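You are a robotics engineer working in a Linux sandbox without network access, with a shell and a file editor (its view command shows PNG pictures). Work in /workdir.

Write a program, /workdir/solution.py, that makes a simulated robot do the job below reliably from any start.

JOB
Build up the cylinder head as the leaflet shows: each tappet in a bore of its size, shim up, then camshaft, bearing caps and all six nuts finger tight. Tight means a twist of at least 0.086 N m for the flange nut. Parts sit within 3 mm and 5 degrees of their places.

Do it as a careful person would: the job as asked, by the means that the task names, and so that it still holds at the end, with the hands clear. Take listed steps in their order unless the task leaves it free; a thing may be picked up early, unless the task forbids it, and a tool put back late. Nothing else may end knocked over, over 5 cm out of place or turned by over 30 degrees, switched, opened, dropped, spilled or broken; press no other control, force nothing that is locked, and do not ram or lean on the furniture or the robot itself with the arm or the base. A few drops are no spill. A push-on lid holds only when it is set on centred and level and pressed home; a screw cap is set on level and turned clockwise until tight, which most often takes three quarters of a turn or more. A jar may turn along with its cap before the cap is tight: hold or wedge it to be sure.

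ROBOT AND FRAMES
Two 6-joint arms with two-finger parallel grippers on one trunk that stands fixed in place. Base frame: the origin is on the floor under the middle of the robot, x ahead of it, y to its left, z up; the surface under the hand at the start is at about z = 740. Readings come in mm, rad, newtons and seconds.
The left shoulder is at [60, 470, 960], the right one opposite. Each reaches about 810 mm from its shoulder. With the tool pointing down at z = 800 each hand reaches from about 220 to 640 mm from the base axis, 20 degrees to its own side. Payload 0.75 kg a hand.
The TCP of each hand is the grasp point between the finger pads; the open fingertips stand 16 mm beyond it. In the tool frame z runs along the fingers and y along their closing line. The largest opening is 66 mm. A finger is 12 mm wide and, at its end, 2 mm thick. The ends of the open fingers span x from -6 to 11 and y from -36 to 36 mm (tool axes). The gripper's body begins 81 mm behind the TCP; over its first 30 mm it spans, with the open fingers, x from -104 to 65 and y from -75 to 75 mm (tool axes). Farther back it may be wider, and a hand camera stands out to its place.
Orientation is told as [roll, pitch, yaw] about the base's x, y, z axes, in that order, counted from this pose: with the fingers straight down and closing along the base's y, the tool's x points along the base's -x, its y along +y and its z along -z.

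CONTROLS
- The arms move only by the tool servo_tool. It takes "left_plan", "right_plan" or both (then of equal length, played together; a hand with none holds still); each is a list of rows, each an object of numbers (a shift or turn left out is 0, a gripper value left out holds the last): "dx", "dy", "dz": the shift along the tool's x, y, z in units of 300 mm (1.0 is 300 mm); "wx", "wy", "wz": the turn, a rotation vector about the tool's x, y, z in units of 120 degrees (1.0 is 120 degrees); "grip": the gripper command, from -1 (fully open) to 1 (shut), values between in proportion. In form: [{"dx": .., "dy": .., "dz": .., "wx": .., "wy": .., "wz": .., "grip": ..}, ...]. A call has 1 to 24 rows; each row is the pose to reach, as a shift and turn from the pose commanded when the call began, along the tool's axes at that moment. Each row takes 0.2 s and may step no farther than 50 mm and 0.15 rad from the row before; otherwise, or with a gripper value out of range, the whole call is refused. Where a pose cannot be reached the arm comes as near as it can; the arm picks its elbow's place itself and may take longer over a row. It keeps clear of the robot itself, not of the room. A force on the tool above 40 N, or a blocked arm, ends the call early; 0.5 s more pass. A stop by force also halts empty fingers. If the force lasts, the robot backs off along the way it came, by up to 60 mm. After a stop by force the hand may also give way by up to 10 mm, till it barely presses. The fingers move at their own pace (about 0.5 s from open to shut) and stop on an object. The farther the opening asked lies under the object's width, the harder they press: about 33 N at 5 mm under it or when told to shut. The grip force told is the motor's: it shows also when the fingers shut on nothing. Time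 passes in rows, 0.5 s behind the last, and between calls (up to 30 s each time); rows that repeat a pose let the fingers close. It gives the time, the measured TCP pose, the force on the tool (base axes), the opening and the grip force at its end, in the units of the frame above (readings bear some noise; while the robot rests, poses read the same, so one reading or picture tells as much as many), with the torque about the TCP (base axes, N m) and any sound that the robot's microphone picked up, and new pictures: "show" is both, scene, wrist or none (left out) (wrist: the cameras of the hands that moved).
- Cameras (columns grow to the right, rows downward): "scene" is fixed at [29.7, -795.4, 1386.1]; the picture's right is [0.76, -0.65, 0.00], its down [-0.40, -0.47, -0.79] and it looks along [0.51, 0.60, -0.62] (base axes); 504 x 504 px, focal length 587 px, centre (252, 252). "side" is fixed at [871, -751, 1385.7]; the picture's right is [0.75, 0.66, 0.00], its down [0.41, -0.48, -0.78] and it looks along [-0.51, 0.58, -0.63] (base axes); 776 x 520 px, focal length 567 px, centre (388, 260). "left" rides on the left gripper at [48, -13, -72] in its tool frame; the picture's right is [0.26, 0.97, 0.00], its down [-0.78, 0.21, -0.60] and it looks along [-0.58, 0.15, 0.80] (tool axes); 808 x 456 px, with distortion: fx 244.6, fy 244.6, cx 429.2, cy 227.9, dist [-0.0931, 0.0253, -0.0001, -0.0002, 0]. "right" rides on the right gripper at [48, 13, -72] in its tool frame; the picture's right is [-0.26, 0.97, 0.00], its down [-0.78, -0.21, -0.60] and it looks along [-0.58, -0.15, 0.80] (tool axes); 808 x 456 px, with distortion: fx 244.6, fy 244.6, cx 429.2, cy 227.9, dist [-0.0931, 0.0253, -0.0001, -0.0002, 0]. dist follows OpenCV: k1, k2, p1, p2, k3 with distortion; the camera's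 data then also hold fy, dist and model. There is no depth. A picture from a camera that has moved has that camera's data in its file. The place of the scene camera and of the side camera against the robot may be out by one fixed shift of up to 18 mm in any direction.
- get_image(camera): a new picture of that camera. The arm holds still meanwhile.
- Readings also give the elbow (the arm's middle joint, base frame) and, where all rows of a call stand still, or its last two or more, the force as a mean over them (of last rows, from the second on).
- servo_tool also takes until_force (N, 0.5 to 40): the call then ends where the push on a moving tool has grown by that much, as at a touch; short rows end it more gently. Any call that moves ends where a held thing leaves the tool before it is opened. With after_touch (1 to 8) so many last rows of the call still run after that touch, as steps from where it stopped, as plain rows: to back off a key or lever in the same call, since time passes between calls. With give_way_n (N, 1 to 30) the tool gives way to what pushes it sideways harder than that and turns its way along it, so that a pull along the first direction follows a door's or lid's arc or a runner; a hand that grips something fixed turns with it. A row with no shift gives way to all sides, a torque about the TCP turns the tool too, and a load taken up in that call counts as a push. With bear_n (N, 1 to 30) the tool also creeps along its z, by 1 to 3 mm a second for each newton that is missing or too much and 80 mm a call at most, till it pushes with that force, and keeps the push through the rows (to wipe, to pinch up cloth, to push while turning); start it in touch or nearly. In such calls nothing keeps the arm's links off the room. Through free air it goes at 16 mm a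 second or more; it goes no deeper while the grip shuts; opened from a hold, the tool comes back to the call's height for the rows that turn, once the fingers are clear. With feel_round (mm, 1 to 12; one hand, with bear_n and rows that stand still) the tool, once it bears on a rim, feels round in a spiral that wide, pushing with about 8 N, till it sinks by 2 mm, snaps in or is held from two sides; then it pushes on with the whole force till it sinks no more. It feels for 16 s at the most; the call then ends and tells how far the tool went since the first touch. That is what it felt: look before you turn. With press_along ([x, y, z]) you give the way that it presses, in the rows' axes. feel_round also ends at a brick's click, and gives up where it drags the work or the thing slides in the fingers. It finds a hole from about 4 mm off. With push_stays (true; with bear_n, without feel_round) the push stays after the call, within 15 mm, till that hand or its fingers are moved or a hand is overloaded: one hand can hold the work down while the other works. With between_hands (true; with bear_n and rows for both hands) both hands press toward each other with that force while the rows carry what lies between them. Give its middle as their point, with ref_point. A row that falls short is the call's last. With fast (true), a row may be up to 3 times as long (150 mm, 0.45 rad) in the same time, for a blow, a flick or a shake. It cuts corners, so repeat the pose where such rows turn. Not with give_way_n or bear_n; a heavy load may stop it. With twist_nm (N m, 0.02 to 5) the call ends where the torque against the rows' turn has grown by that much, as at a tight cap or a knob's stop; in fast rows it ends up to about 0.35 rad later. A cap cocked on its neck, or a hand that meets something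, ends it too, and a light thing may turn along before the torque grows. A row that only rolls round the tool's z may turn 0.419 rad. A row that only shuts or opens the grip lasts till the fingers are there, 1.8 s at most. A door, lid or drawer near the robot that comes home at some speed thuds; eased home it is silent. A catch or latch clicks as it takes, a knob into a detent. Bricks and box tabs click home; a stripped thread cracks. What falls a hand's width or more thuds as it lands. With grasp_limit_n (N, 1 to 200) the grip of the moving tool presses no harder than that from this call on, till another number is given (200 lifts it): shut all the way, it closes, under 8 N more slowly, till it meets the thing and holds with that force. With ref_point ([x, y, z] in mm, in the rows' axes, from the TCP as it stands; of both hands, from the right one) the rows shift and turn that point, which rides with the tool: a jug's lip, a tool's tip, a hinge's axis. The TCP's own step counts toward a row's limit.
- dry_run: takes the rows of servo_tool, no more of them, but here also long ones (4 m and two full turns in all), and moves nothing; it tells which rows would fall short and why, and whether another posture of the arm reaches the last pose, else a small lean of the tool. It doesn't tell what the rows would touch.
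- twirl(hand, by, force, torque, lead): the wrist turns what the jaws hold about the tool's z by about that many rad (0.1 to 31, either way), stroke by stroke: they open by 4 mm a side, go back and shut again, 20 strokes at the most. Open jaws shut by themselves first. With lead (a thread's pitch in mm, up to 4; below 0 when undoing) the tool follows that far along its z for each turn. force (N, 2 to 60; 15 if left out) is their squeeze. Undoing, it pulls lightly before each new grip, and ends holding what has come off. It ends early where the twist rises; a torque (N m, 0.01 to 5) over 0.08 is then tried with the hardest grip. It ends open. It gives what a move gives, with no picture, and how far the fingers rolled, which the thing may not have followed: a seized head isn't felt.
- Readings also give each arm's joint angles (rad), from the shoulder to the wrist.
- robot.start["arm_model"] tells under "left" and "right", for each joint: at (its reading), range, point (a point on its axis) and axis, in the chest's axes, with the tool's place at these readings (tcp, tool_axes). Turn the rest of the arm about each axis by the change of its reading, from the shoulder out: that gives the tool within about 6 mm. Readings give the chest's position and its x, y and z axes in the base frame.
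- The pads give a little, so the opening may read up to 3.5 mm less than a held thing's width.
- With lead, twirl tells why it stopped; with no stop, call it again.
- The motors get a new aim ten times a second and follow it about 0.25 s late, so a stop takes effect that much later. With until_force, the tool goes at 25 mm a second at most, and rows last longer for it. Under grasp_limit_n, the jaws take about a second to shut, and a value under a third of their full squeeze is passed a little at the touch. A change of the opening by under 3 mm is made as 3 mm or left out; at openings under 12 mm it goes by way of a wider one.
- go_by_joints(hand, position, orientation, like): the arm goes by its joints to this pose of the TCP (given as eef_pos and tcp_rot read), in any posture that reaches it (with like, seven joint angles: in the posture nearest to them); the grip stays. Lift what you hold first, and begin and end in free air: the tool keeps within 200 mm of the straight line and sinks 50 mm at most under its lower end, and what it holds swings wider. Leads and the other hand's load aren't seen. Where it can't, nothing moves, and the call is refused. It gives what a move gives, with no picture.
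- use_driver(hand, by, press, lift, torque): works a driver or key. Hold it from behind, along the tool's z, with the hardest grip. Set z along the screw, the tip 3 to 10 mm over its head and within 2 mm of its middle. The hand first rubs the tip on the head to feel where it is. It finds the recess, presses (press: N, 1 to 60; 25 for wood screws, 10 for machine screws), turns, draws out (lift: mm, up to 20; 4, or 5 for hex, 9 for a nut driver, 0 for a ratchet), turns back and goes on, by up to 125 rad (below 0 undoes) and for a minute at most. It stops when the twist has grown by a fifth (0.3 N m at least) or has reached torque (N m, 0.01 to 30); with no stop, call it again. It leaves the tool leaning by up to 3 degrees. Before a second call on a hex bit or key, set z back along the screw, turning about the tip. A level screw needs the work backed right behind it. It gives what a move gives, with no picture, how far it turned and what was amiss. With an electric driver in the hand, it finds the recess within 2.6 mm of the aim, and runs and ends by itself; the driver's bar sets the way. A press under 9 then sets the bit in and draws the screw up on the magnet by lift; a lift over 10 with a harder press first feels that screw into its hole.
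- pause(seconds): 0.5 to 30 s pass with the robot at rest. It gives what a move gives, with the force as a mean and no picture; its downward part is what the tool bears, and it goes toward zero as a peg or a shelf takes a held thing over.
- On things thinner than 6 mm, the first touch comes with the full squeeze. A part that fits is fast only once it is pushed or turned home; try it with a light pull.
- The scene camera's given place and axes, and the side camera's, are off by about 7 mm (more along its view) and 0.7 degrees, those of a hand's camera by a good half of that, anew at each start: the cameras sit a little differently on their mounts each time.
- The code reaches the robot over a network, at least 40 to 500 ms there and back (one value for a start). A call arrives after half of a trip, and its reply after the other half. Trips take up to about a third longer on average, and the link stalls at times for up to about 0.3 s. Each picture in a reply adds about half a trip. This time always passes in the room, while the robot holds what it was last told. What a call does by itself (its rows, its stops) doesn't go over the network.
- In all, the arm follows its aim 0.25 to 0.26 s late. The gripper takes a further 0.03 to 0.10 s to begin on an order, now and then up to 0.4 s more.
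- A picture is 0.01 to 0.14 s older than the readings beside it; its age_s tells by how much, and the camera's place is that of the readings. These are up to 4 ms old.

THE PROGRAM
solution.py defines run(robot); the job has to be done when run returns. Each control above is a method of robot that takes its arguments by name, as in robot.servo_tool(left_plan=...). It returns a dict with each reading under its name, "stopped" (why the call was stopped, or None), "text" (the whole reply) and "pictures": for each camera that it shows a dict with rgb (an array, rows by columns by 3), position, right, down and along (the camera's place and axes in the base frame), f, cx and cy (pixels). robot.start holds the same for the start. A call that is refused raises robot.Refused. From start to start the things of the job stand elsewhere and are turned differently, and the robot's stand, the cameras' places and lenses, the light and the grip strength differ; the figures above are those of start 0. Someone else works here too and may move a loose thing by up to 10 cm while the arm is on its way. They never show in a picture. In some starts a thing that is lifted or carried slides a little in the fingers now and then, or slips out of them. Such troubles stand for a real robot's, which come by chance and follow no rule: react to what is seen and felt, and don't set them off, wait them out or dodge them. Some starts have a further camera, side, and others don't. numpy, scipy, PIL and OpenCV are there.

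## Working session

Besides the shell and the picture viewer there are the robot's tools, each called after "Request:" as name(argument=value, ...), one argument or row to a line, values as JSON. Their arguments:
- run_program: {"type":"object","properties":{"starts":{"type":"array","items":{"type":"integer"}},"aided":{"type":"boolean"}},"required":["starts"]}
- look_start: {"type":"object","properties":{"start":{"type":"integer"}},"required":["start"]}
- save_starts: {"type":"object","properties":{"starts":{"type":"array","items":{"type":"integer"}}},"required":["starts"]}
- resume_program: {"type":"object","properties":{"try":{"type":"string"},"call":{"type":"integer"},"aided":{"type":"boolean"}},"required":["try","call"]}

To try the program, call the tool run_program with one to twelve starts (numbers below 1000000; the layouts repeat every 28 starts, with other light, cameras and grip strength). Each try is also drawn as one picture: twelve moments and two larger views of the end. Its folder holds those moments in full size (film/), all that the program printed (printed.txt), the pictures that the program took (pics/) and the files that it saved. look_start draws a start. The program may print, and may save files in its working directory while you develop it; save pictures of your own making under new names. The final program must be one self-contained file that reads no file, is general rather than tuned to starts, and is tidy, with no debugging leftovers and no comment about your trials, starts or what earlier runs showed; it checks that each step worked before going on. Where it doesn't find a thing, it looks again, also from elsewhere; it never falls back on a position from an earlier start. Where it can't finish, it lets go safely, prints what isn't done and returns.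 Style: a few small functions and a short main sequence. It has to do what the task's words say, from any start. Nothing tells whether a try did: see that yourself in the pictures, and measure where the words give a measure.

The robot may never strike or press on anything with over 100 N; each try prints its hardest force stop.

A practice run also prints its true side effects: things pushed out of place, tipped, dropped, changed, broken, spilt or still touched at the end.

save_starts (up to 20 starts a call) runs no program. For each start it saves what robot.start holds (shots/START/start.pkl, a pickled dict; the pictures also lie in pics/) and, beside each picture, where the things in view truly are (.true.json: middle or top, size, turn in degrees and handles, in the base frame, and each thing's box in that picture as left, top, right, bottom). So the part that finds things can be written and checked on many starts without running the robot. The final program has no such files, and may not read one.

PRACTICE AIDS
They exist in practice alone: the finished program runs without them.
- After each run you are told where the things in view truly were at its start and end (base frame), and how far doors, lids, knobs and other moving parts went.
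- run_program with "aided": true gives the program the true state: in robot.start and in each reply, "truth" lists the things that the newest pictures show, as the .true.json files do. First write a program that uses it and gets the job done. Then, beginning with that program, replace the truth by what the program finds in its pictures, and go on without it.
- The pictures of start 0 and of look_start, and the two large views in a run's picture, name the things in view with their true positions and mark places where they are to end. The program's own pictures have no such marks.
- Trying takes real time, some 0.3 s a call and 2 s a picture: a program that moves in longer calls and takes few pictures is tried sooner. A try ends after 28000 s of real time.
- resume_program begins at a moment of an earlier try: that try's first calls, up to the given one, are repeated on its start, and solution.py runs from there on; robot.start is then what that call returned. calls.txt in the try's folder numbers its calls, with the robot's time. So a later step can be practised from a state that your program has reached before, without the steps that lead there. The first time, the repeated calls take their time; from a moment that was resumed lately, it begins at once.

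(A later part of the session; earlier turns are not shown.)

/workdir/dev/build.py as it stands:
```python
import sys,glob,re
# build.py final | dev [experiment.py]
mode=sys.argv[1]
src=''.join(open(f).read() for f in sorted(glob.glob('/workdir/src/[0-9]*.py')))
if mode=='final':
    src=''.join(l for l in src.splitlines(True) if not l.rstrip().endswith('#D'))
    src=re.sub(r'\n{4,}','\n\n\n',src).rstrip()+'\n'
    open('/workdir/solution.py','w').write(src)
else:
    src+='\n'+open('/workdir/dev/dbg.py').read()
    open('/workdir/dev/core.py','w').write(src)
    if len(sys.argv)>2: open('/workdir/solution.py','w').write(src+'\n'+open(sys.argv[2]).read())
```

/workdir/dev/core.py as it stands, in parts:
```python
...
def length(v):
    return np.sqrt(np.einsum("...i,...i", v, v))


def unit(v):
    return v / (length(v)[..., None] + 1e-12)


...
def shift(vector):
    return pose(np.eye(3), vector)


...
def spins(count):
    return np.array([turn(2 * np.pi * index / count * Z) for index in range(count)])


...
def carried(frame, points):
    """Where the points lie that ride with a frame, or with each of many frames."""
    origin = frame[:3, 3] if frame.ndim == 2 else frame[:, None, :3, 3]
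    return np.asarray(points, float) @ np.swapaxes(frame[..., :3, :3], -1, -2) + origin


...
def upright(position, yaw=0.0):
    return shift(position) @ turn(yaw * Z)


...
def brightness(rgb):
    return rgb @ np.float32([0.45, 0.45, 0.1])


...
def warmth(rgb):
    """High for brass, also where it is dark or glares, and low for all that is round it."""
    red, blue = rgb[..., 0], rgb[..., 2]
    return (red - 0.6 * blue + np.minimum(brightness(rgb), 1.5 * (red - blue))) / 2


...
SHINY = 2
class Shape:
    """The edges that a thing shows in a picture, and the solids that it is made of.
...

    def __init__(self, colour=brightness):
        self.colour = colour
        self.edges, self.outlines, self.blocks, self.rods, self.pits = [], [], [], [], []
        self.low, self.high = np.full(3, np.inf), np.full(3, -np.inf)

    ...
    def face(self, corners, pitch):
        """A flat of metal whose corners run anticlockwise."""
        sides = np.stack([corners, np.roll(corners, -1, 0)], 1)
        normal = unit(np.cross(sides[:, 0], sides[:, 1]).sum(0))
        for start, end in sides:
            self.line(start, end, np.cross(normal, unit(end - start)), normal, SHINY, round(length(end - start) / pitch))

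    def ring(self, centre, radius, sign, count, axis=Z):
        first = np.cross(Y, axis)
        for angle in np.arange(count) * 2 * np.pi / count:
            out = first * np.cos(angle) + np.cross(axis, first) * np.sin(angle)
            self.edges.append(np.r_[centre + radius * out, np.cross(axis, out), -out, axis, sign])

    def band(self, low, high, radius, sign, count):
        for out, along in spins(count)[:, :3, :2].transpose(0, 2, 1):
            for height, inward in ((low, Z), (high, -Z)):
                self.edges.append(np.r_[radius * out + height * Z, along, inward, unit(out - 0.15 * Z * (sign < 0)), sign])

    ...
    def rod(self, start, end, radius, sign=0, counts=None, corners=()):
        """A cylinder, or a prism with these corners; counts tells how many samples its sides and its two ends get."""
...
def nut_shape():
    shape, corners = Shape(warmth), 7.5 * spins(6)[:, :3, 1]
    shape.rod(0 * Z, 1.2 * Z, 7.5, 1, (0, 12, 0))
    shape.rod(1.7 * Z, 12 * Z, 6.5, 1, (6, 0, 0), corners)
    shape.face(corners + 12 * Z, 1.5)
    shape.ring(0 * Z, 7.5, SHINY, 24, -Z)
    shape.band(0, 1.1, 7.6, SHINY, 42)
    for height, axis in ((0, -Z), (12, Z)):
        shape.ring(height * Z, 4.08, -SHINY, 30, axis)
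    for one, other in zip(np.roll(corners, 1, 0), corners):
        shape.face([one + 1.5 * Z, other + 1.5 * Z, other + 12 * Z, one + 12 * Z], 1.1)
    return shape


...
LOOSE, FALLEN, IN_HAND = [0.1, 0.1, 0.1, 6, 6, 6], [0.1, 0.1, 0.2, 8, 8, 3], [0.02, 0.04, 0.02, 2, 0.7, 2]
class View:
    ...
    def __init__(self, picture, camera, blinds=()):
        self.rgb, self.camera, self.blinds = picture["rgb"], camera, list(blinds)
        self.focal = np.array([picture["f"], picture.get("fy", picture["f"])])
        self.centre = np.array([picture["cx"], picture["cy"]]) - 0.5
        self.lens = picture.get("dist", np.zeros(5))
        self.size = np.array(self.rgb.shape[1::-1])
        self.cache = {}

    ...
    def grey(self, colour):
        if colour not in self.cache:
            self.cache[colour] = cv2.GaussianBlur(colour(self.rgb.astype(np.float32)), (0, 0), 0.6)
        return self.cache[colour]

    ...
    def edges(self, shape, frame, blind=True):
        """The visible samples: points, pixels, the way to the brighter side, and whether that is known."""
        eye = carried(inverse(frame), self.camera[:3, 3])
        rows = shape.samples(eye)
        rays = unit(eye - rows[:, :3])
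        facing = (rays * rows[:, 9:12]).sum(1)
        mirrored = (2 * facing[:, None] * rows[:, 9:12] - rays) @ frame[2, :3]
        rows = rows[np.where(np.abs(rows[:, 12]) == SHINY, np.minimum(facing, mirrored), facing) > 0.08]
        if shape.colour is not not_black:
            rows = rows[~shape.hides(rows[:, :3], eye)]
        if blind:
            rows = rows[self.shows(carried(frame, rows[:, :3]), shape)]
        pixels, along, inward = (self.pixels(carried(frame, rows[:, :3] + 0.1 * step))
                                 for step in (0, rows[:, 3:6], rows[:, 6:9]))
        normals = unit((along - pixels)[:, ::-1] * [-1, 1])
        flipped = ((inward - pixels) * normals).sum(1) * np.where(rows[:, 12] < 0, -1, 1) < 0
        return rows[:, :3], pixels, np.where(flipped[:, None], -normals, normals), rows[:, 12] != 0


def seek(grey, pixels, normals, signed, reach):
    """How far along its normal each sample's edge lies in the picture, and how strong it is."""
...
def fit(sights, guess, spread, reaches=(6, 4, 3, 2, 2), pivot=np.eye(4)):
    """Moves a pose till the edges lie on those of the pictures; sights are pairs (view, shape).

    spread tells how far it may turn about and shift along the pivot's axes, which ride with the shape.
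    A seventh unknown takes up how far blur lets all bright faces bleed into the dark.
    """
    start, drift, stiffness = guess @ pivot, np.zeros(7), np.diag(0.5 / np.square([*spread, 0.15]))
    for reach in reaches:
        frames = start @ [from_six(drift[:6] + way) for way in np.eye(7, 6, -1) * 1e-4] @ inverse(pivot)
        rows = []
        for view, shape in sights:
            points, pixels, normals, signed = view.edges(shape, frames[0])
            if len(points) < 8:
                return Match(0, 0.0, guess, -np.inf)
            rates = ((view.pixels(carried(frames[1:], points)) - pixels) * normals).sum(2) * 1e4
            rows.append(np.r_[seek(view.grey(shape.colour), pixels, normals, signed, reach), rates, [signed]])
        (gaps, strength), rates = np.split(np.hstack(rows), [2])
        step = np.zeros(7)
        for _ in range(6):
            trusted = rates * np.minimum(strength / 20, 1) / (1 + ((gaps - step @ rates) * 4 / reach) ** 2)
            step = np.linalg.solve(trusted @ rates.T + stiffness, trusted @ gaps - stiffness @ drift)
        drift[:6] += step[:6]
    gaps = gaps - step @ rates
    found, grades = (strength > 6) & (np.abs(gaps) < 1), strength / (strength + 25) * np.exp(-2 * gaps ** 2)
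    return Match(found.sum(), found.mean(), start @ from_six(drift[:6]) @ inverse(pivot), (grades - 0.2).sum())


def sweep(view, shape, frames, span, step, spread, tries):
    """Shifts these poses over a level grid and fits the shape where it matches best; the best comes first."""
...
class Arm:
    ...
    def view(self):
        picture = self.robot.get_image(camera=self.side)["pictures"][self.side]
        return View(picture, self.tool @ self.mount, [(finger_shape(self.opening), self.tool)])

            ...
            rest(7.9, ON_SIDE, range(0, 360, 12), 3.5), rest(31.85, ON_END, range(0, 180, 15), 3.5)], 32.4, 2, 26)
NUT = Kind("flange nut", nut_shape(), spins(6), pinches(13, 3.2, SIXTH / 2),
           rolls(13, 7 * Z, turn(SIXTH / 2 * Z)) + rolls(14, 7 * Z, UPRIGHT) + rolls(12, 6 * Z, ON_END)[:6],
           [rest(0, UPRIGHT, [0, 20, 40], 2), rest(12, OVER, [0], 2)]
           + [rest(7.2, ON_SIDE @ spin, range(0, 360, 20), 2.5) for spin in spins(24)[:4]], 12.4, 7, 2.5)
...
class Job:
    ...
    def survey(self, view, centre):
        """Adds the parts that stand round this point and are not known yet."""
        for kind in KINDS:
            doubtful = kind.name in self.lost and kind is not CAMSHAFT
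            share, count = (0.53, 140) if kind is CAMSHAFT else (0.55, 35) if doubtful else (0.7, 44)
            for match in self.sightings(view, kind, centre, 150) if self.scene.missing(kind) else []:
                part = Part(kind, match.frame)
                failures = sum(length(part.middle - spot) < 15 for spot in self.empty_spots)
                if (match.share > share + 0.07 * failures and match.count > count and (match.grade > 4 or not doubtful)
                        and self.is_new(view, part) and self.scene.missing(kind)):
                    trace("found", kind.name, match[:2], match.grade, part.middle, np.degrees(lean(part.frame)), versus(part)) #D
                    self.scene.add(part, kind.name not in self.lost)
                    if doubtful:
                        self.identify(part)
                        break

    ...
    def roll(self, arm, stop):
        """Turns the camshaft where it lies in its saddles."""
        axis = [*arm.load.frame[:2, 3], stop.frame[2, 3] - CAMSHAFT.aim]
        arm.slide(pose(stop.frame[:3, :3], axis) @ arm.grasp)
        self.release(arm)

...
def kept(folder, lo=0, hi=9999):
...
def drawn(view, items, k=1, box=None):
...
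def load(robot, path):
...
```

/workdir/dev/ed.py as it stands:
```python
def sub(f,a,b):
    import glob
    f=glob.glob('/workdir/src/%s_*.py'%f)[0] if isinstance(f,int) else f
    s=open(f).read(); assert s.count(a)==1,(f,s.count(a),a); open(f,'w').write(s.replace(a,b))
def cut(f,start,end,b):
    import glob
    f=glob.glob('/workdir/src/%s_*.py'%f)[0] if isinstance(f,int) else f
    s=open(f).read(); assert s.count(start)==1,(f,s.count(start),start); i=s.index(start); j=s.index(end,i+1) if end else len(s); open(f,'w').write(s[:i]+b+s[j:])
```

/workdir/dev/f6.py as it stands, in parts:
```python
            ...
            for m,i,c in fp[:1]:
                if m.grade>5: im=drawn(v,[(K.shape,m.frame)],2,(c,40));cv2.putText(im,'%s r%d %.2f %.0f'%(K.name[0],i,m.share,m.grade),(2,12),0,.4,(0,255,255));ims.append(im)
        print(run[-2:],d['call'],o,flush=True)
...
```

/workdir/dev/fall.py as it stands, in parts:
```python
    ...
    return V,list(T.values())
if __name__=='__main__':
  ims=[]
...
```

View /workdir/tmp/z.png

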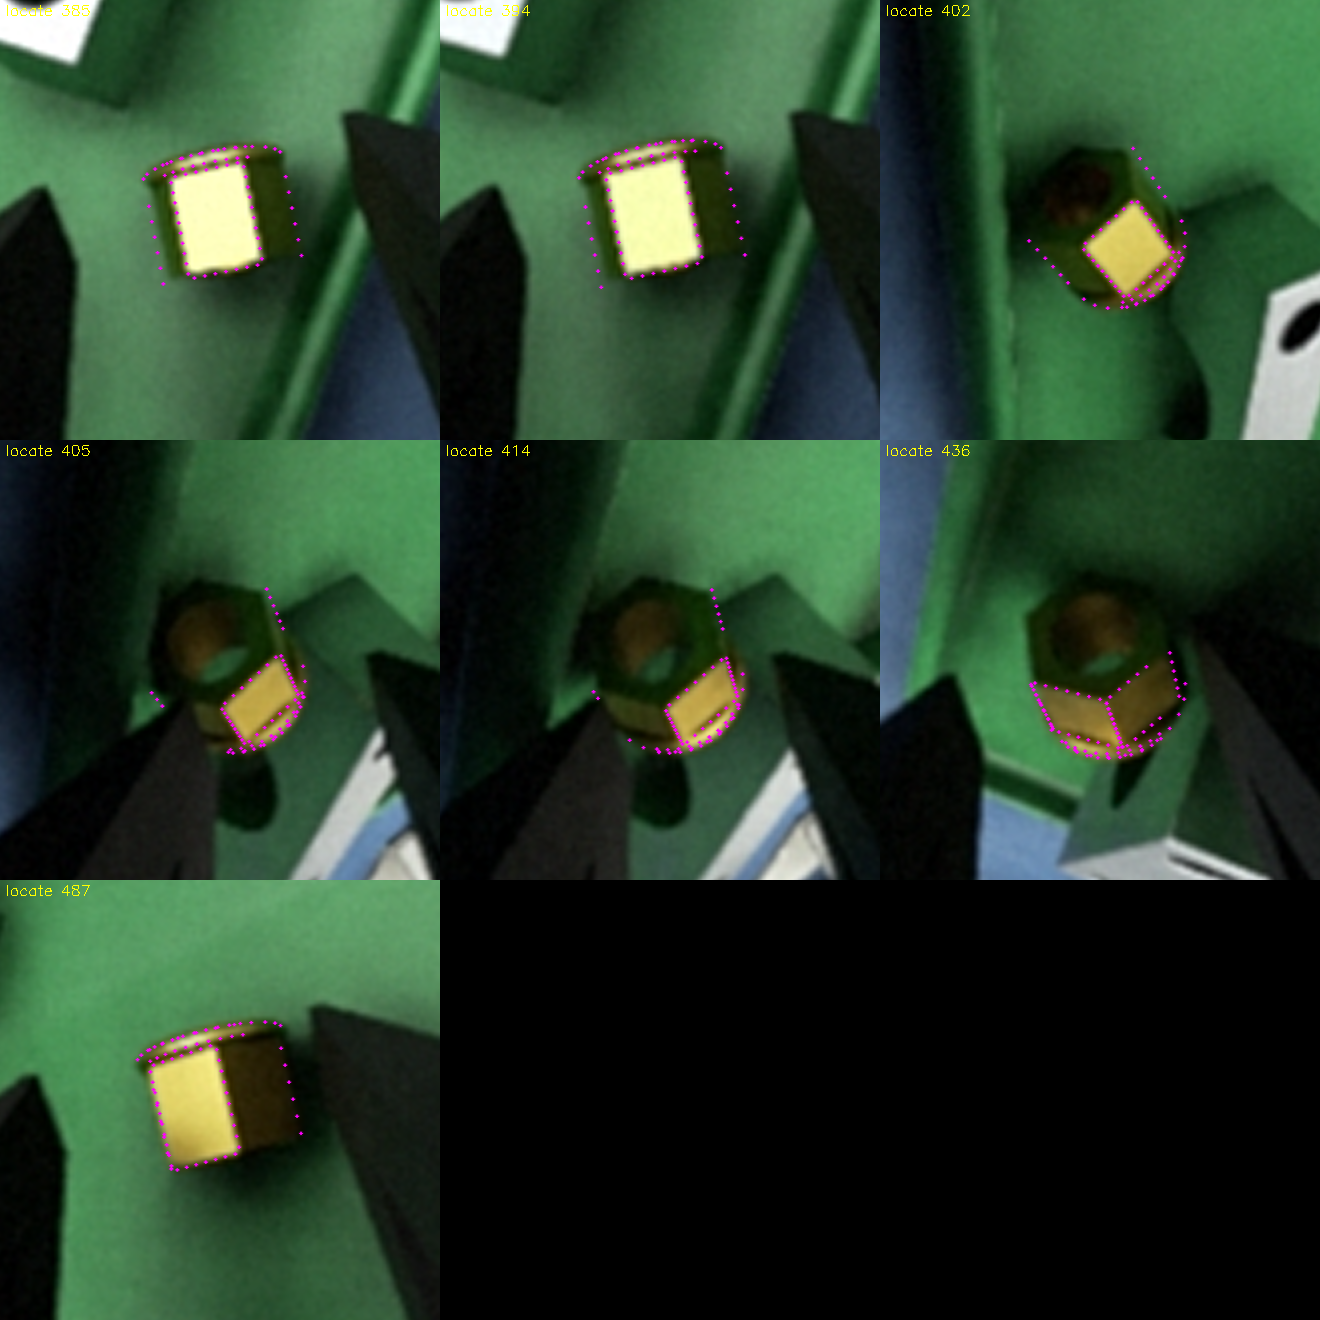

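```bash
cd /workdir && cat > dev/n3.py <<'E'
from core import *
import glob,pickle,os,sys
def data():
    if os.path.exists('/tmp/store/lying.pkl'): return pickle.load(open('/tmp/store/lying.pkl','rb'))
    D=[]
    for run in sorted(glob.glob('/tmp/store/034*')):
        for v in kept(run):
            d=v.info
            if d['tag'] in('identify','locate') and d['kind']=='flange nut':
                c=carried(d['guess'],6*Z);t=min((t for t in d['truth'] if t['name']==d['kind']),key=lambda t:length(t['centre']-c))
                if t['tilt']<80 or length(t['centre']-c)>14: continue
                e=v.camera[:3,3];c=e+(c-e)*(t['centre'][2]-1-e[2])/(c[2]-e[2]);v.blinds=v.blinds[:1];v.info={};D.append((run[-2:],d['call'],d['tag'],v,c))
    pickle.dump(D,open('/tmp/store/lying.pkl','wb'));return D
def ratio(a,b,k=10):
    return lambda rgb:a*warmth(rgb)+b*np.log((rgb[...,0]+k)/(rgb[...,2]+k))
def nut(colour=warmth,lo=1.0,T=1.2,band=42,ends=(12,0),hole=-SHINY,sides=6,pitch=1.1,R=7.5):
    shape, corners = Shape(colour), 7.5 * spins(6)[:, :3, 1]
    shape.rod(0 * Z, T * Z, R, 1, (0, ends[0], 0))
    shape.rod(1.7 * Z, 12 * Z, 6.5, 1, (sides, 0, ends[1]), corners)
    shape.face(corners + 12 * Z, 1.5)
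    shape.ring(0 * Z, 7.5, SHINY, 24, -Z)
    if band: shape.band(0, .9, R+.1, SHINY, band)
    for height, axis in ((0, -Z), (12, Z)):
        shape.ring(height * Z, 4.08, hole, 30, axis)
    for one, other in zip(np.roll(corners, 1, 0), corners):
        shape.face([one + lo * Z, other + lo * Z, other + 12 * Z, one + 12 * Z], pitch)
    return shape
def find(v,S,c,tries=6):
    M=[]
    for r in NUT.rests:
        F=[upright(c,y)@r.frame for y in r.yaws];F=[shift(c-carried(f,S.middle))@f for f in F]
        for G in np.array_split(np.array(F),1 if len(F)<4 else tries): M+=sweep(v,S,list(G),6,1.5,FALLEN,1)
    M.sort(key=lambda m:-m.grade);return M[0],next(m for m in M if m.frame[:3,2]@M[0].frame[:3,2]<.9)
if __name__=='__main__':
    D=data();S=nut(ratio(.7,25));ims=[];L=[]
    for run,call,tag,v,c in D:
        m,m2=find(v,S,c);v.cache={};L.append(m.frame)
        im=drawn(v,[(S,m.frame)],3,(c,26));cv2.putText(im,'%d %.2f %.0f>%.0f'%(len(ims),m.share,m.grade,m2.grade),(2,12),0,.4,(0,255,255));ims.append(im)
    pickle.dump(L,open('/tmp/store/lyingL.pkl','wb'))
    while len(ims)%10: ims.append(0*ims[0])
    cv2.imwrite('/workdir/tmp/z.png',np.vstack([np.hstack(ims[i:i+10]) for i in range(0,len(ims),10)]))
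E
time dev/py n3.py
```

```text
real	0m49.554s
user	0m49.567s
sys	0m0.428s
```

View /workdir/tmp/z.png

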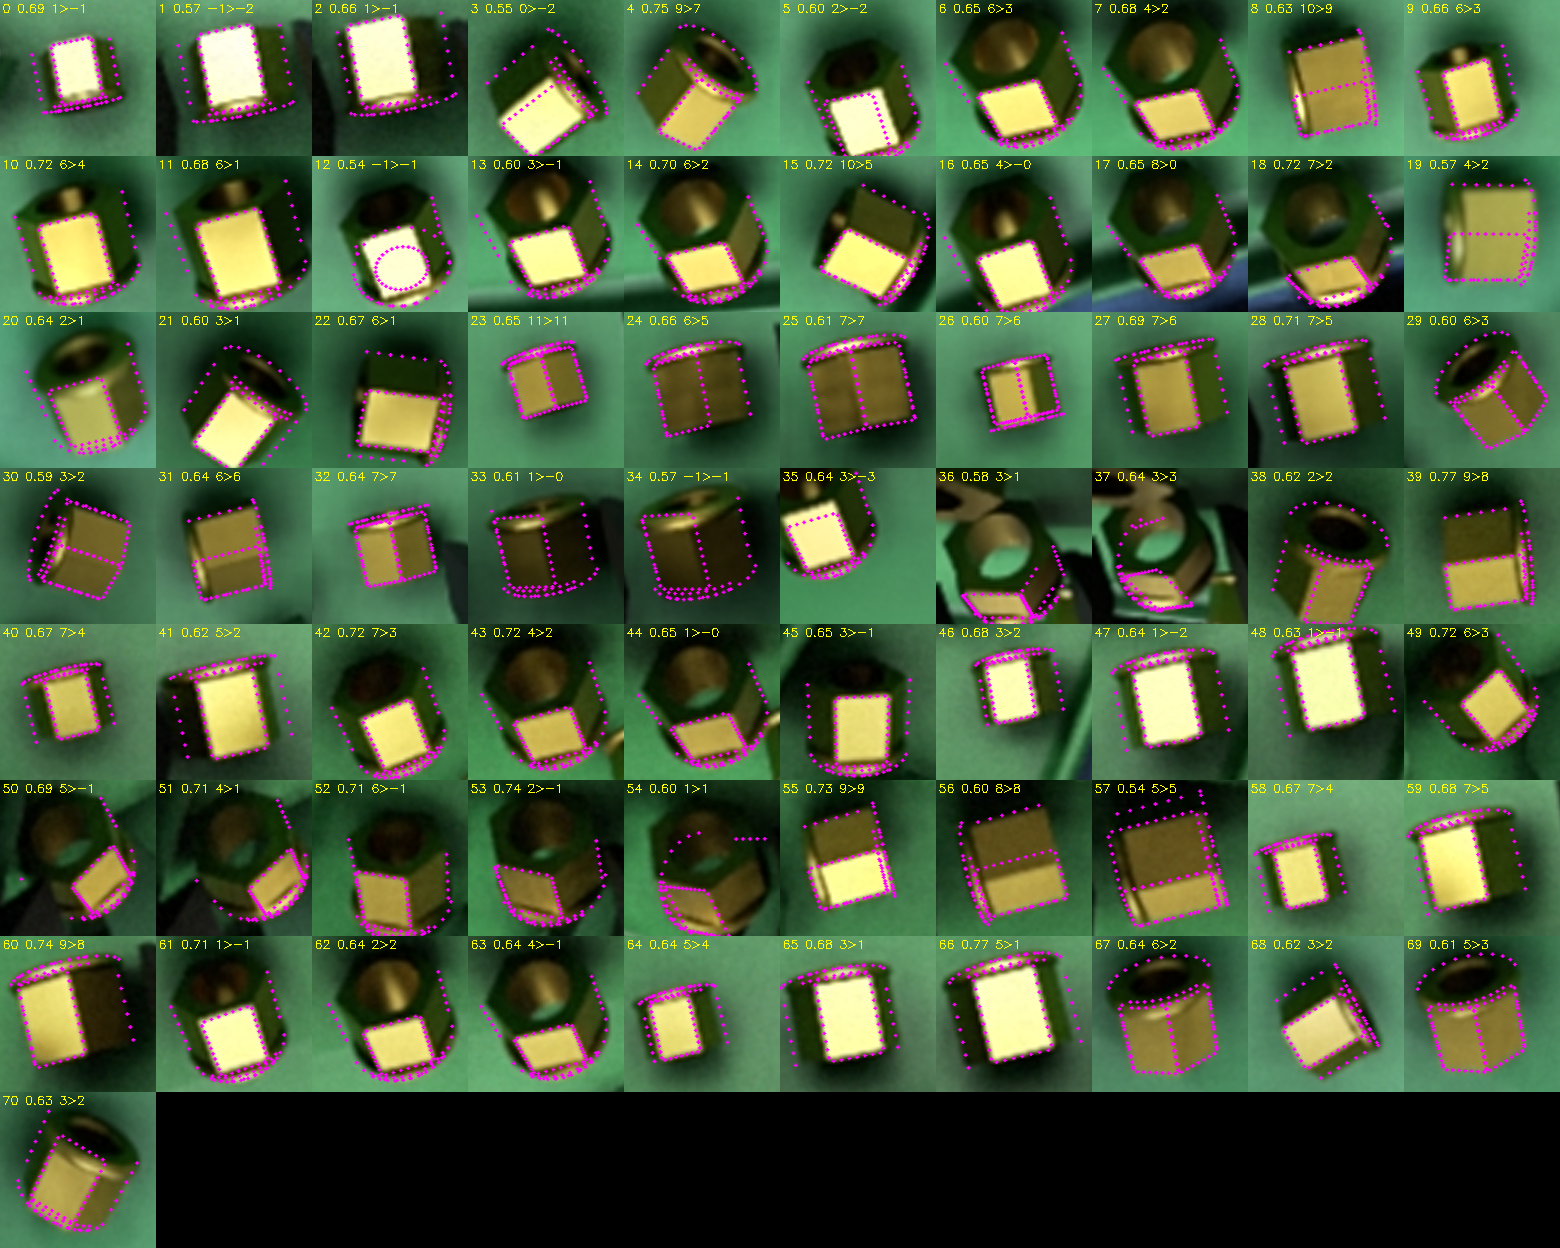

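```bash
cd /workdir && cat > tmp/e.py <<'E'
from ed import *
sub(3,'''        rows = rows[np.where(np.abs(rows[:, 12]) == SHINY, np.minimum(facing, mirrored), facing) > 0.08]
''','''        dull = (np.abs(rows[:, 12]) == SHINY) & (mirrored < 0.08)
        rows[dull, 12] = 0
        rows = rows[(facing > 0.08) & (~dull | (abs(frame[2, 2]) < 0.5))]
''')
sub(3,'''seek(view.grey(shape.colour), pixels, normals, signed, reach), rates''','''np.where(signed, *found), rates''')
sub(3,'''            rates = ((view.pixels''','''            found = [seek(view.grey(colour), pixels, normals, signed, reach) for colour in (shape.colour, shape.dull)]
            rates = ((view.pixels''')
sub(2,'''    def __init__(self, colour=brightness):
        self.colour = colour
''','''    def __init__(self, colour=brightness, dull=None):
        self.colour, self.dull = colour, dull or colour
''')
sub('/workdir/dev/n3.py','def nut(colour=warmth,','def nut(dull=shade,colour=warmth,sg=1,')
sub('/workdir/dev/n3.py','Shape(colour)','Shape(colour,dull)')
sub('/workdir/dev/n3.py','R, 1, (0,','R, sg, (0,')
sub('/workdir/dev/n3.py','6.5, 1, (sides','6.5, sg, (sides')
sub('/workdir/dev/n3.py','S=nut(ratio(.7,25))','S=eval(sys.argv[1])')
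E
dev/py ../tmp/e.py; python3 dev/build.py dev; dev/py n3.py "nut(lambda c:70*np.log(brightness(c)+15),sg=0,lo=1.3)"
```

```text
(no output)
```

View /workdir/tmp/z.png

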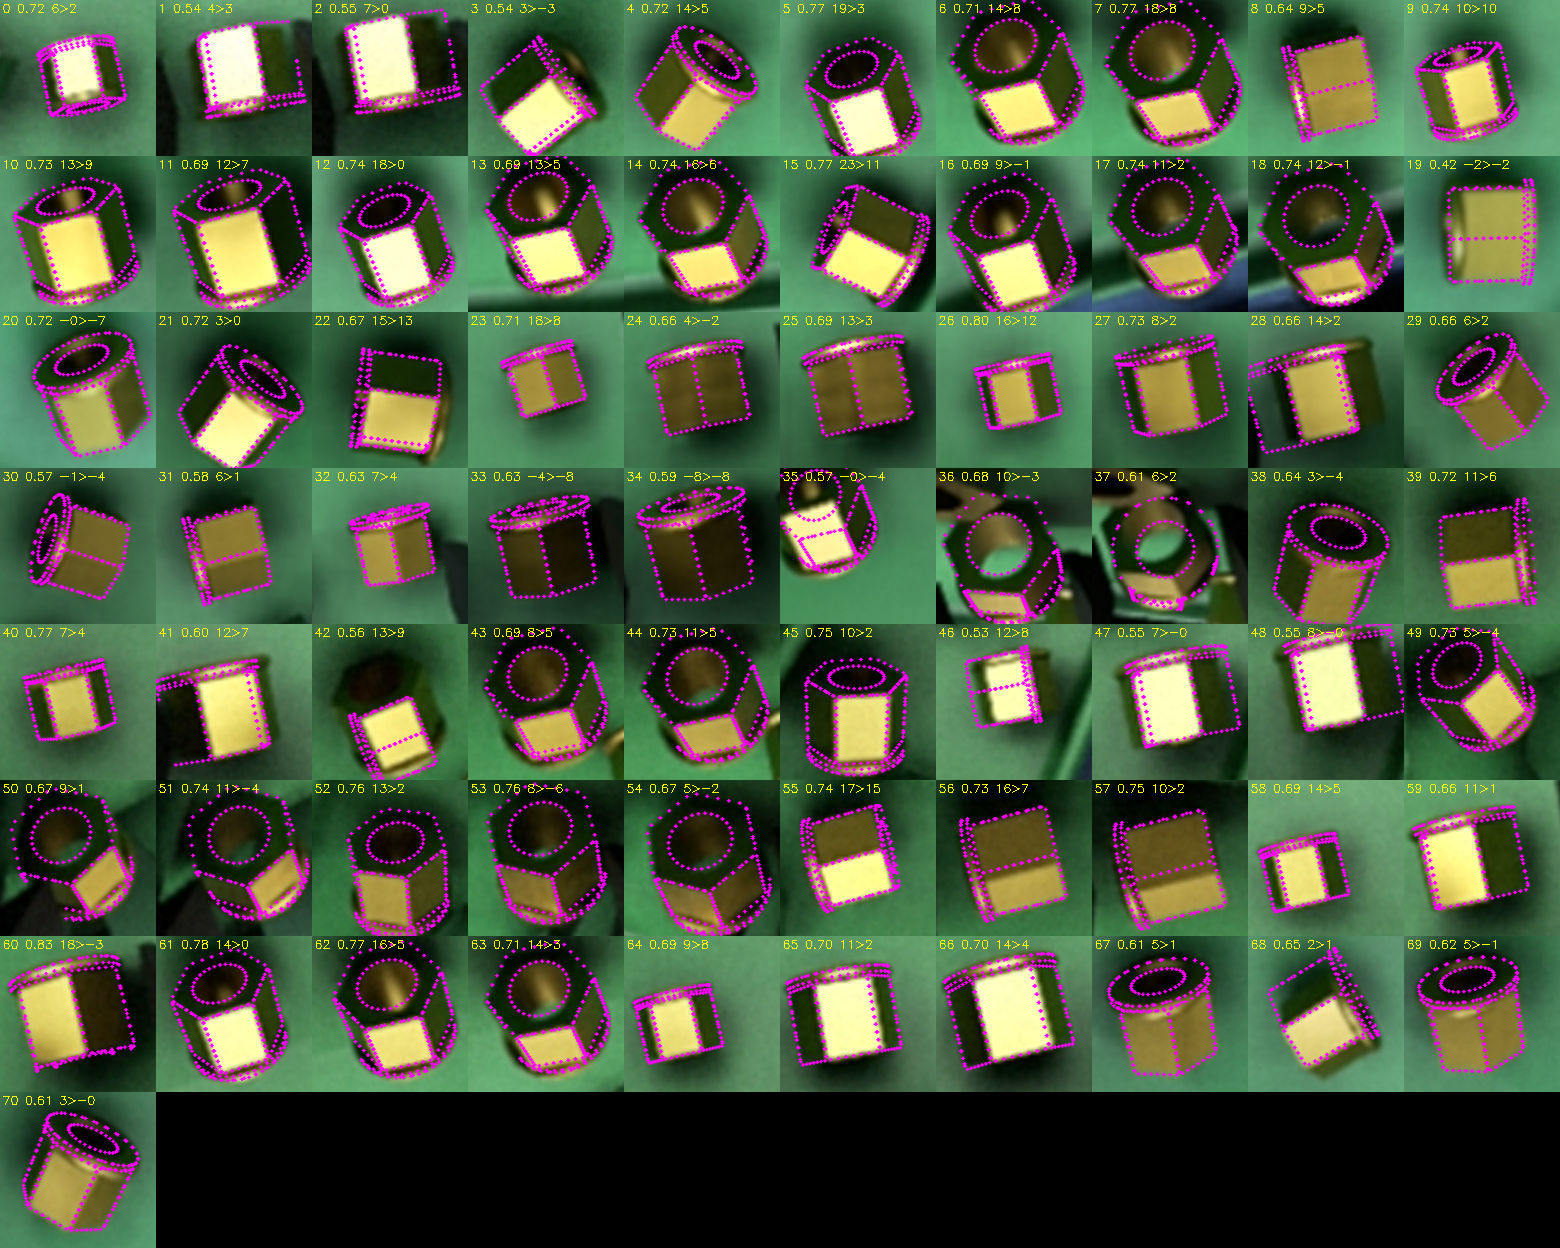

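```bash
cd /workdir && cp /tmp/store/lyingL.pkl /tmp/store/lyingL0.pkl; cat > tmp/a.py <<'E'
from n3 import *
D=data();L=pickle.load(open('/tmp/store/lyingL0.pkl','rb'));bad=(0,1,2,3,19,22,28,35,41,42,46,47,48,68,38,37)
lg=lambda k,a=70:(lambda c:a*np.log(brightness(c)+k))
LG=lg(15)
def test(name,S):
    R=[]
    for i,((run,call,tag,v,c),F) in enumerate(zip(D,L)):
        if i in bad: continue
        m=fit([(v,S)],F,LOOSE,(3,2,2,2),shift(6*Z));R.append((m.share,m.grade,m.grade/m.count*m.share+.2,(carried(m.frame,6*Z)-c)@unit(c-v.camera[:3,3])))
    print(name,np.mean(R,0).round(3).tolist(),np.std(R,0)[3].round(1))
base=dict(dull=LG,sg=0,lo=1.3)
test('base',nut(**base))
for k,vals in dict(dull=(lg(30,90),lg(60,130),shade,whiteness,brightness),sg=(1,),lo=(.9,1.1,1.6,2),R=(7.3,7.7,7.9),T=(.8,1.6),band=(0,),sides=(0,),ends=((0,0),)).items():
    for j,x in enumerate(vals): test('%s %s'%(k,j if callable(x) else x),nut(**{**base,k:x}))
E
dev/py ../tmp/a.py
```

```text
base [0.709, 9.827, 0.255, -1.808] 2.9
dull 0 [0.712, 10.765, 0.26, -1.882] 3.0
dull 1 [0.712, 11.668, 0.265, -1.874] 3.0
dull 2 [0.724, 12.763, 0.271, -1.71] 3.0
dull 3 [0.709, 13.135, 0.273, -0.872] 3.1
dull 4 [0.692, 12.182, 0.268, -2.023] 3.3
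sg 1 [0.7, 9.961, 0.257, -2.118] 3.3
lo 0.9 [0.721, 10.378, 0.264, -1.938] 2.8
lo 1.1 [0.701, 9.511, 0.254, -1.896] 2.9
lo 1.6 [0.727, 10.487, 0.261, -1.781] 3.0
lo 2 [0.739, 11.172, 0.265, -1.93] 2.9
R 7.3 [0.706, 9.667, 0.254, -2.143] 3.0
R 7.7 [0.716, 10.197, 0.257, -1.537] 3.0
R 7.9 [0.72, 10.377, 0.257, -1.229] 3.0
T 0.8 [0.708, 9.771, 0.255, -1.806] 2.9
T 1.6 [0.73, 10.734, 0.266, -1.906] 2.9
band 0 [0.739, 10.272, 0.274, -1.989] 3.2
sides 0 [0.706, 9.714, 0.257, -1.994] 3.1
ends (0, 0) [0.707, 9.1, 0.255, -1.953] 3.0
```

```bash
cd /workdir && cat > tmp/a.py <<'E'
from n3 import *
D=data();L=pickle.load(open('/tmp/store/lyingL0.pkl','rb'))
same={0:1,3:3,19:20,22:21,28:27,35:36,41:40,42:43,46:45,47:45,48:45,68:67,38:39}
for a in sys.argv[1:]:
    S=eval('nut(whiteness,%s)'%a);R=[]
    for i,(run,call,tag,v,c) in enumerate(D):
        if tag!='identify' and length(v.camera[:3,3]-c)<110: continue
        m,m2=find(v,S,c,18);R.append((i,m.frame[:3,2]@L[same.get(i,i)][:3,2],m.share,m.grade,m.grade-m2.grade))
    R=np.array(R);ok=R[:,1]>.9;print(a,len(R),'wrong',R[~ok][:,[0,1,4]].round(1).tolist(),'min',R[ok,2:].min(0),'mean',R[ok,2:].mean(0),flush=True)
E
(dev/py ../tmp/a.py lo=1.8,T=1.6 lo=1.8,T=1.6,band=0 lo=1.8,T=1.6,pitch=1.5,band=30 > tmp/a.txt & dev/py ../tmp/a.py lo=1.0,T=1.6 lo=1.8,T=1.6,R=7.8 lo=2.3,T=1.6,R=7.8 > tmp/b.txt; wait); cat tmp/a.txt tmp/b.txt
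```

```text
lo=1.8,T=1.6 46 wrong [[0.0, -1.0, 6.3], [30.0, -1.0, 0.6], [35.0, -0.8, 5.0], [37.0, -1.0, 9.0], [39.0, -1.0, 0.1], [46.0, 0.0, 1.4], [58.0, -0.0, 3.5]] min [ 0.54 -3.54  0.22] mean [ 0.7  13.51  9.52]
lo=1.8,T=1.6,band=0 46 wrong [[0.0, -1.0, 1.7], [21.0, -1.0, 6.8], [31.0, 0.0, 1.2], [33.0, -1.0, 0.8], [35.0, -0.1, 1.6], [37.0, -1.0, 6.4], [39.0, -1.0, 1.3], [45.0, -0.1, 0.2], [46.0, 0.0, 4.8], [58.0, 0.0, 3.1], [64.0, 0.0, 3.0]] min [0.58 5.66 0.27] mean [ 0.72 13.39  5.7 ]
lo=1.8,T=1.6,pitch=1.5,band=30 46 wrong [[0.0, -1.0, 1.2], [27.0, -1.0, 1.8], [32.0, -1.0, 1.1], [35.0, -0.9, 0.6], [37.0, -1.0, 7.4], [64.0, 0.0, 1.5], [68.0, -1.0, 0.5]] min [ 0.53 -3.79  0.65] mean [ 0.69 11.02  7.75]
lo=1.0,T=1.6 46 wrong [[0.0, -1.0, 6.0], [19.0, -1.0, 2.6], [27.0, -1.0, 0.2], [35.0, -0.8, 3.6], [37.0, -1.0, 10.1], [39.0, -1.0, 2.7], [58.0, -0.0, 2.8], [64.0, 0.0, 0.6], [68.0, -1.0, 2.6]] min [ 0.53 -2.24  0.2 ] mean [ 0.7  13.5   7.53]
lo=1.8,T=1.6,R=7.8 46 wrong [[0.0, -1.0, 4.1], [37.0, -1.0, 5.4]] min [ 0.49 -3.85  0.41] mean [ 0.69 12.97  9.08]
lo=2.3,T=1.6,R=7.8 46 wrong [[0.0, -1.0, 6.0], [3.0, -0.9, 1.0], [8.0, -1.0, 2.4], [30.0, -1.0, 0.5], [37.0, -1.0, 7.3]] min [ 0.48 -5.11  1.56] mean [ 0.68 12.03  8.6 ]
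```

```bash
cd /workdir && cat > tmp/e.py <<'E'
from ed import *
sub(2,"Shape(warmth), 7.5","Shape(warmth, whiteness), 7.5")
sub(2,"1.2 * Z, 7.5, 1, (0, 12, 0))","1.6 * Z, 7.7, 1, (0, 12, 0))")
sub(2,"shape.band(0, 1.1, 7.6, SHINY, 42)","shape.band(0, 0.9, 7.9, SHINY, 42)")
sub(2,"[one + 1.5 * Z, other + 1.5 * Z,","[one + 1.8 * Z, other + 1.8 * Z,")
sub('/workdir/dev/f6.py',"if m.grade>5:","if m.share>.6:")
E
dev/py ../tmp/e.py; python3 dev/build.py dev; cat > tmp/a.py <<'E'
from n1 import *
D=data();test(D,'new',NUT.shape);test(D,'old',nut(warmth,R=7.5,T=1.2,A=6.5))
E
dev/py ../tmp/a.py; (dev/py f6.py 033_start30 > tmp/a.txt &  dev/py f6.py 033_start37 > tmp/b.txt; wait); cat tmp/a.txt tmp/b.txt; dev/py f4.py tappet | cut -c1-100 | head -12;  dev/py f4.py cap
```

```text
new | n10 depth -0.4+-0.4 sh 0.91 | n5 depth 1.9+-0.7 sh 0.87 | n32 depth 0.7+-1.4 sh 0.91 | n5 depth 1.9+-1.2 sh 0.95
old | n10 depth -0.8+-0.4 sh 0.91 | n5 depth 1.4+-0.8 sh 0.86 | n32 depth 0.1+-1.3 sh 0.91 | n5 depth 1.3+-1.0 sh 0.95
30 38  | l 2s T r1:0.68/8 r1:0.80/8 r2:0.25/-17 F  | b 3s T  F r0:0.39/-0 | f 9s T  F r1:0.56/2
30 41  | l 4s T  F r2:0.70/17 | b 7s T  F r2:0.74/29 | f 9s T  F r3:0.61/5
30 43  | l 1s T  F r2:0.31/-9 | b 2s T  F r1:0.42/2 | f 4s T r1:0.99/17 r1:1.00/16 r1:0.97/14 r1:0.91/12 r1:0.89/11 F 
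30 239  | l 1s T r2:0.80/15 r1:0.57/5 r2:0.57/4 r2:0.60/4 F  | b 2s T  F r3:0.53/5 | f 4s T  F r1:0.64/3
30 249  | l 1s T r2:0.70/11 r2:0.57/6 r2:0.50/4 F r2:0.23/-20 | b 2s T  F r3:0.62/11 | f 4s T  F r1:0.59/1
30 256  | l 1s T  F r2:0.43/-1 | b 2s T r2:0.74/38 r3:0.56/12 F r1:0.45/6 | f 4s T r4:0.72/19 r5:0.64/14 r2:0.74/12 F r5:0.54/19
30 262  | l 1s T  F r2:0.35/-10 | b 2s T r1:0.95/39 r3:0.35/0 F r3:0.24/-15 | f 4s T r5:0.56/3 r2:0.49/-1 F r4:0.56/15
30 268  | l 1s T  F r1:0.50/4 | b 2s T r1:0.95/33 F  | f 4s T r3:0.65/20 r3:0.70/20 r3:0.69/16 r1:0.78/10 r5:0.56/6 r1:0.78/5 F r1:0.69/4
30 274  | l 1s T  F r2:0.35/-4 | b 2s T r1:0.92/35 F r3:0.41/4 | f 5s T r2:0.85/30 r4:0.77/16 r2:0.67/16 r5:0.70/12 r2:0.50/2 F 
37 38  | l 1s T r1:0.80/11 F  | b 3s T  F r2:0.60/18 | f 8s T  F r1:0.58/3
37 40  | l 2s T r1:0.87/26 r1:0.91/16 r1:0.76/10 r2:0.37/-11 F r2:0.32/-15 | b 3s T  F r2:0.41/5 | f 7s T  F r1:0.55/4
37 43  | l 2s T  F r2:0.70/17 | b 4s T  F r2:0.60/13 | f 8s T  F r2:0.58/5
37 233  | l 1s T r2:0.90/28 r2:0.64/7 F r2:0.29/-14 | b 2s T  F r2:0.70/9 | f 4s T  F r1:0.62/7
37 239  | l 1s T r2:0.69/10 F  | b 2s T  F r2:0.51/12 | f 4s T  F r1:0.58/4
37 246  | l 1s T  F r2:0.47/0 | b 2s T r3:0.69/28 F r1:0.46/4 | f 4s T r1:0.95/14 r2:0.67/13 r2:0.67/10 F r2:0.67/11
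37 252  | l 1s T  F r2:0.27/-14 | b 2s T r1:0.55/10 F r1:0.42/5 | f 4s T r3:0.46/-4 F r4:0.65/17
37 258  | l 1s T  F r2:0.51/1 | b 2s T r3:0.78/31 F  | f 4s T r2:0.76/18 r5:0.76/17 r1:0.95/8 F r1:0.69/-0
37 269  | l 1s T  F  | b 2s T r1:0.94/29 r1:0.46/3 F r3:0.36/0 | f 5s T r1:0.93/19 r3:0.67/11 F 
31 large 90 r2 59/0.37 e4>-9(r1) | r2 114/0.70 e57>-1(r1) | r2 114/0.70 e57>-1(r1)
31 small 90 r2 107/0.72 e55>-1(r1) | r2 117/0.71 e60>11(r1)
31 large 180 r1 62/0.87 e37>-18(r0)
31 small 90 r2 78/0.85 e46>6(r1)
35 large 90 r2 69/0.77 e38>-13(r1) | r2 115/0.71 e58>-9(r0) | r2 126/0.77 e69>11(r1)
35 small 90 r2 94/0.78 e52>-3(r1) | r2 119/0.82 e68>8(r1) | r2 113/0.75 e61>1(r1)
35 small 90 r2 92/0.63 e41>-7(r1) | r2 75/0.80 e42>8(r1)
50 large 90 r2 108/0.75 e58>2(r1) | r2 131/0.89 e79>7(r1) | r2 114/0.78 e63>2(r1)
50 large 180 r1 69/0.82 e40>-21(r0)
30 small 90 r2 126/0.78 e69>-11(r0) | r2 78/0.83 e45>18(r1) | r2 149/0.91 e92>18(r1)
30 large 90 r2 70/0.45 e16>-8(r1) | r2 142/0.88 e85>2(r1) | r2 113/0.70 e56>-2(r1)
30 small 90 r2 114/0.77 e62>-8(r1) | r2 135/0.81 e77>10(r1)
31 beari 0 r0 92/1.00 e60>48(r1) | r0 92/1.00 e60>49(r1) | r2 136/0.63 e60>60(r0)
50 beari 90 r2 70/1.00 e46>6(r0) | r2 114/0.92 e71>7(r0) | r2 121/0.98 e78>21(r3)
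50 beari 180 r1 96/1.00 e62>44(r0) | r1 88/0.92 e54>44(r0) | r1 91/0.95 e57>48(r0)
30 beari 170 r2 86/0.40 e10>6(r0) | r1 64/0.67 e30>21(r0)
30 beari 171 r1 96/1.00 e62>30(r0) | r2 95/0.54 e33>32(r3) | r1 66/0.69 e32>25(r0)
37 beari 90 r3 146/0.88 e88>4(r0)
37 beari 169 r1 96/1.00 e62>11(r2) | r2 106/0.49 e30>21(r0) | r0 75/0.82 e43>35(r2)
45 beari 90 r3 158/0.81 e89>-5(r0) | r3 155/0.74 e82>-5(r1) | r3 179/0.81 e102>-11(r1)
```

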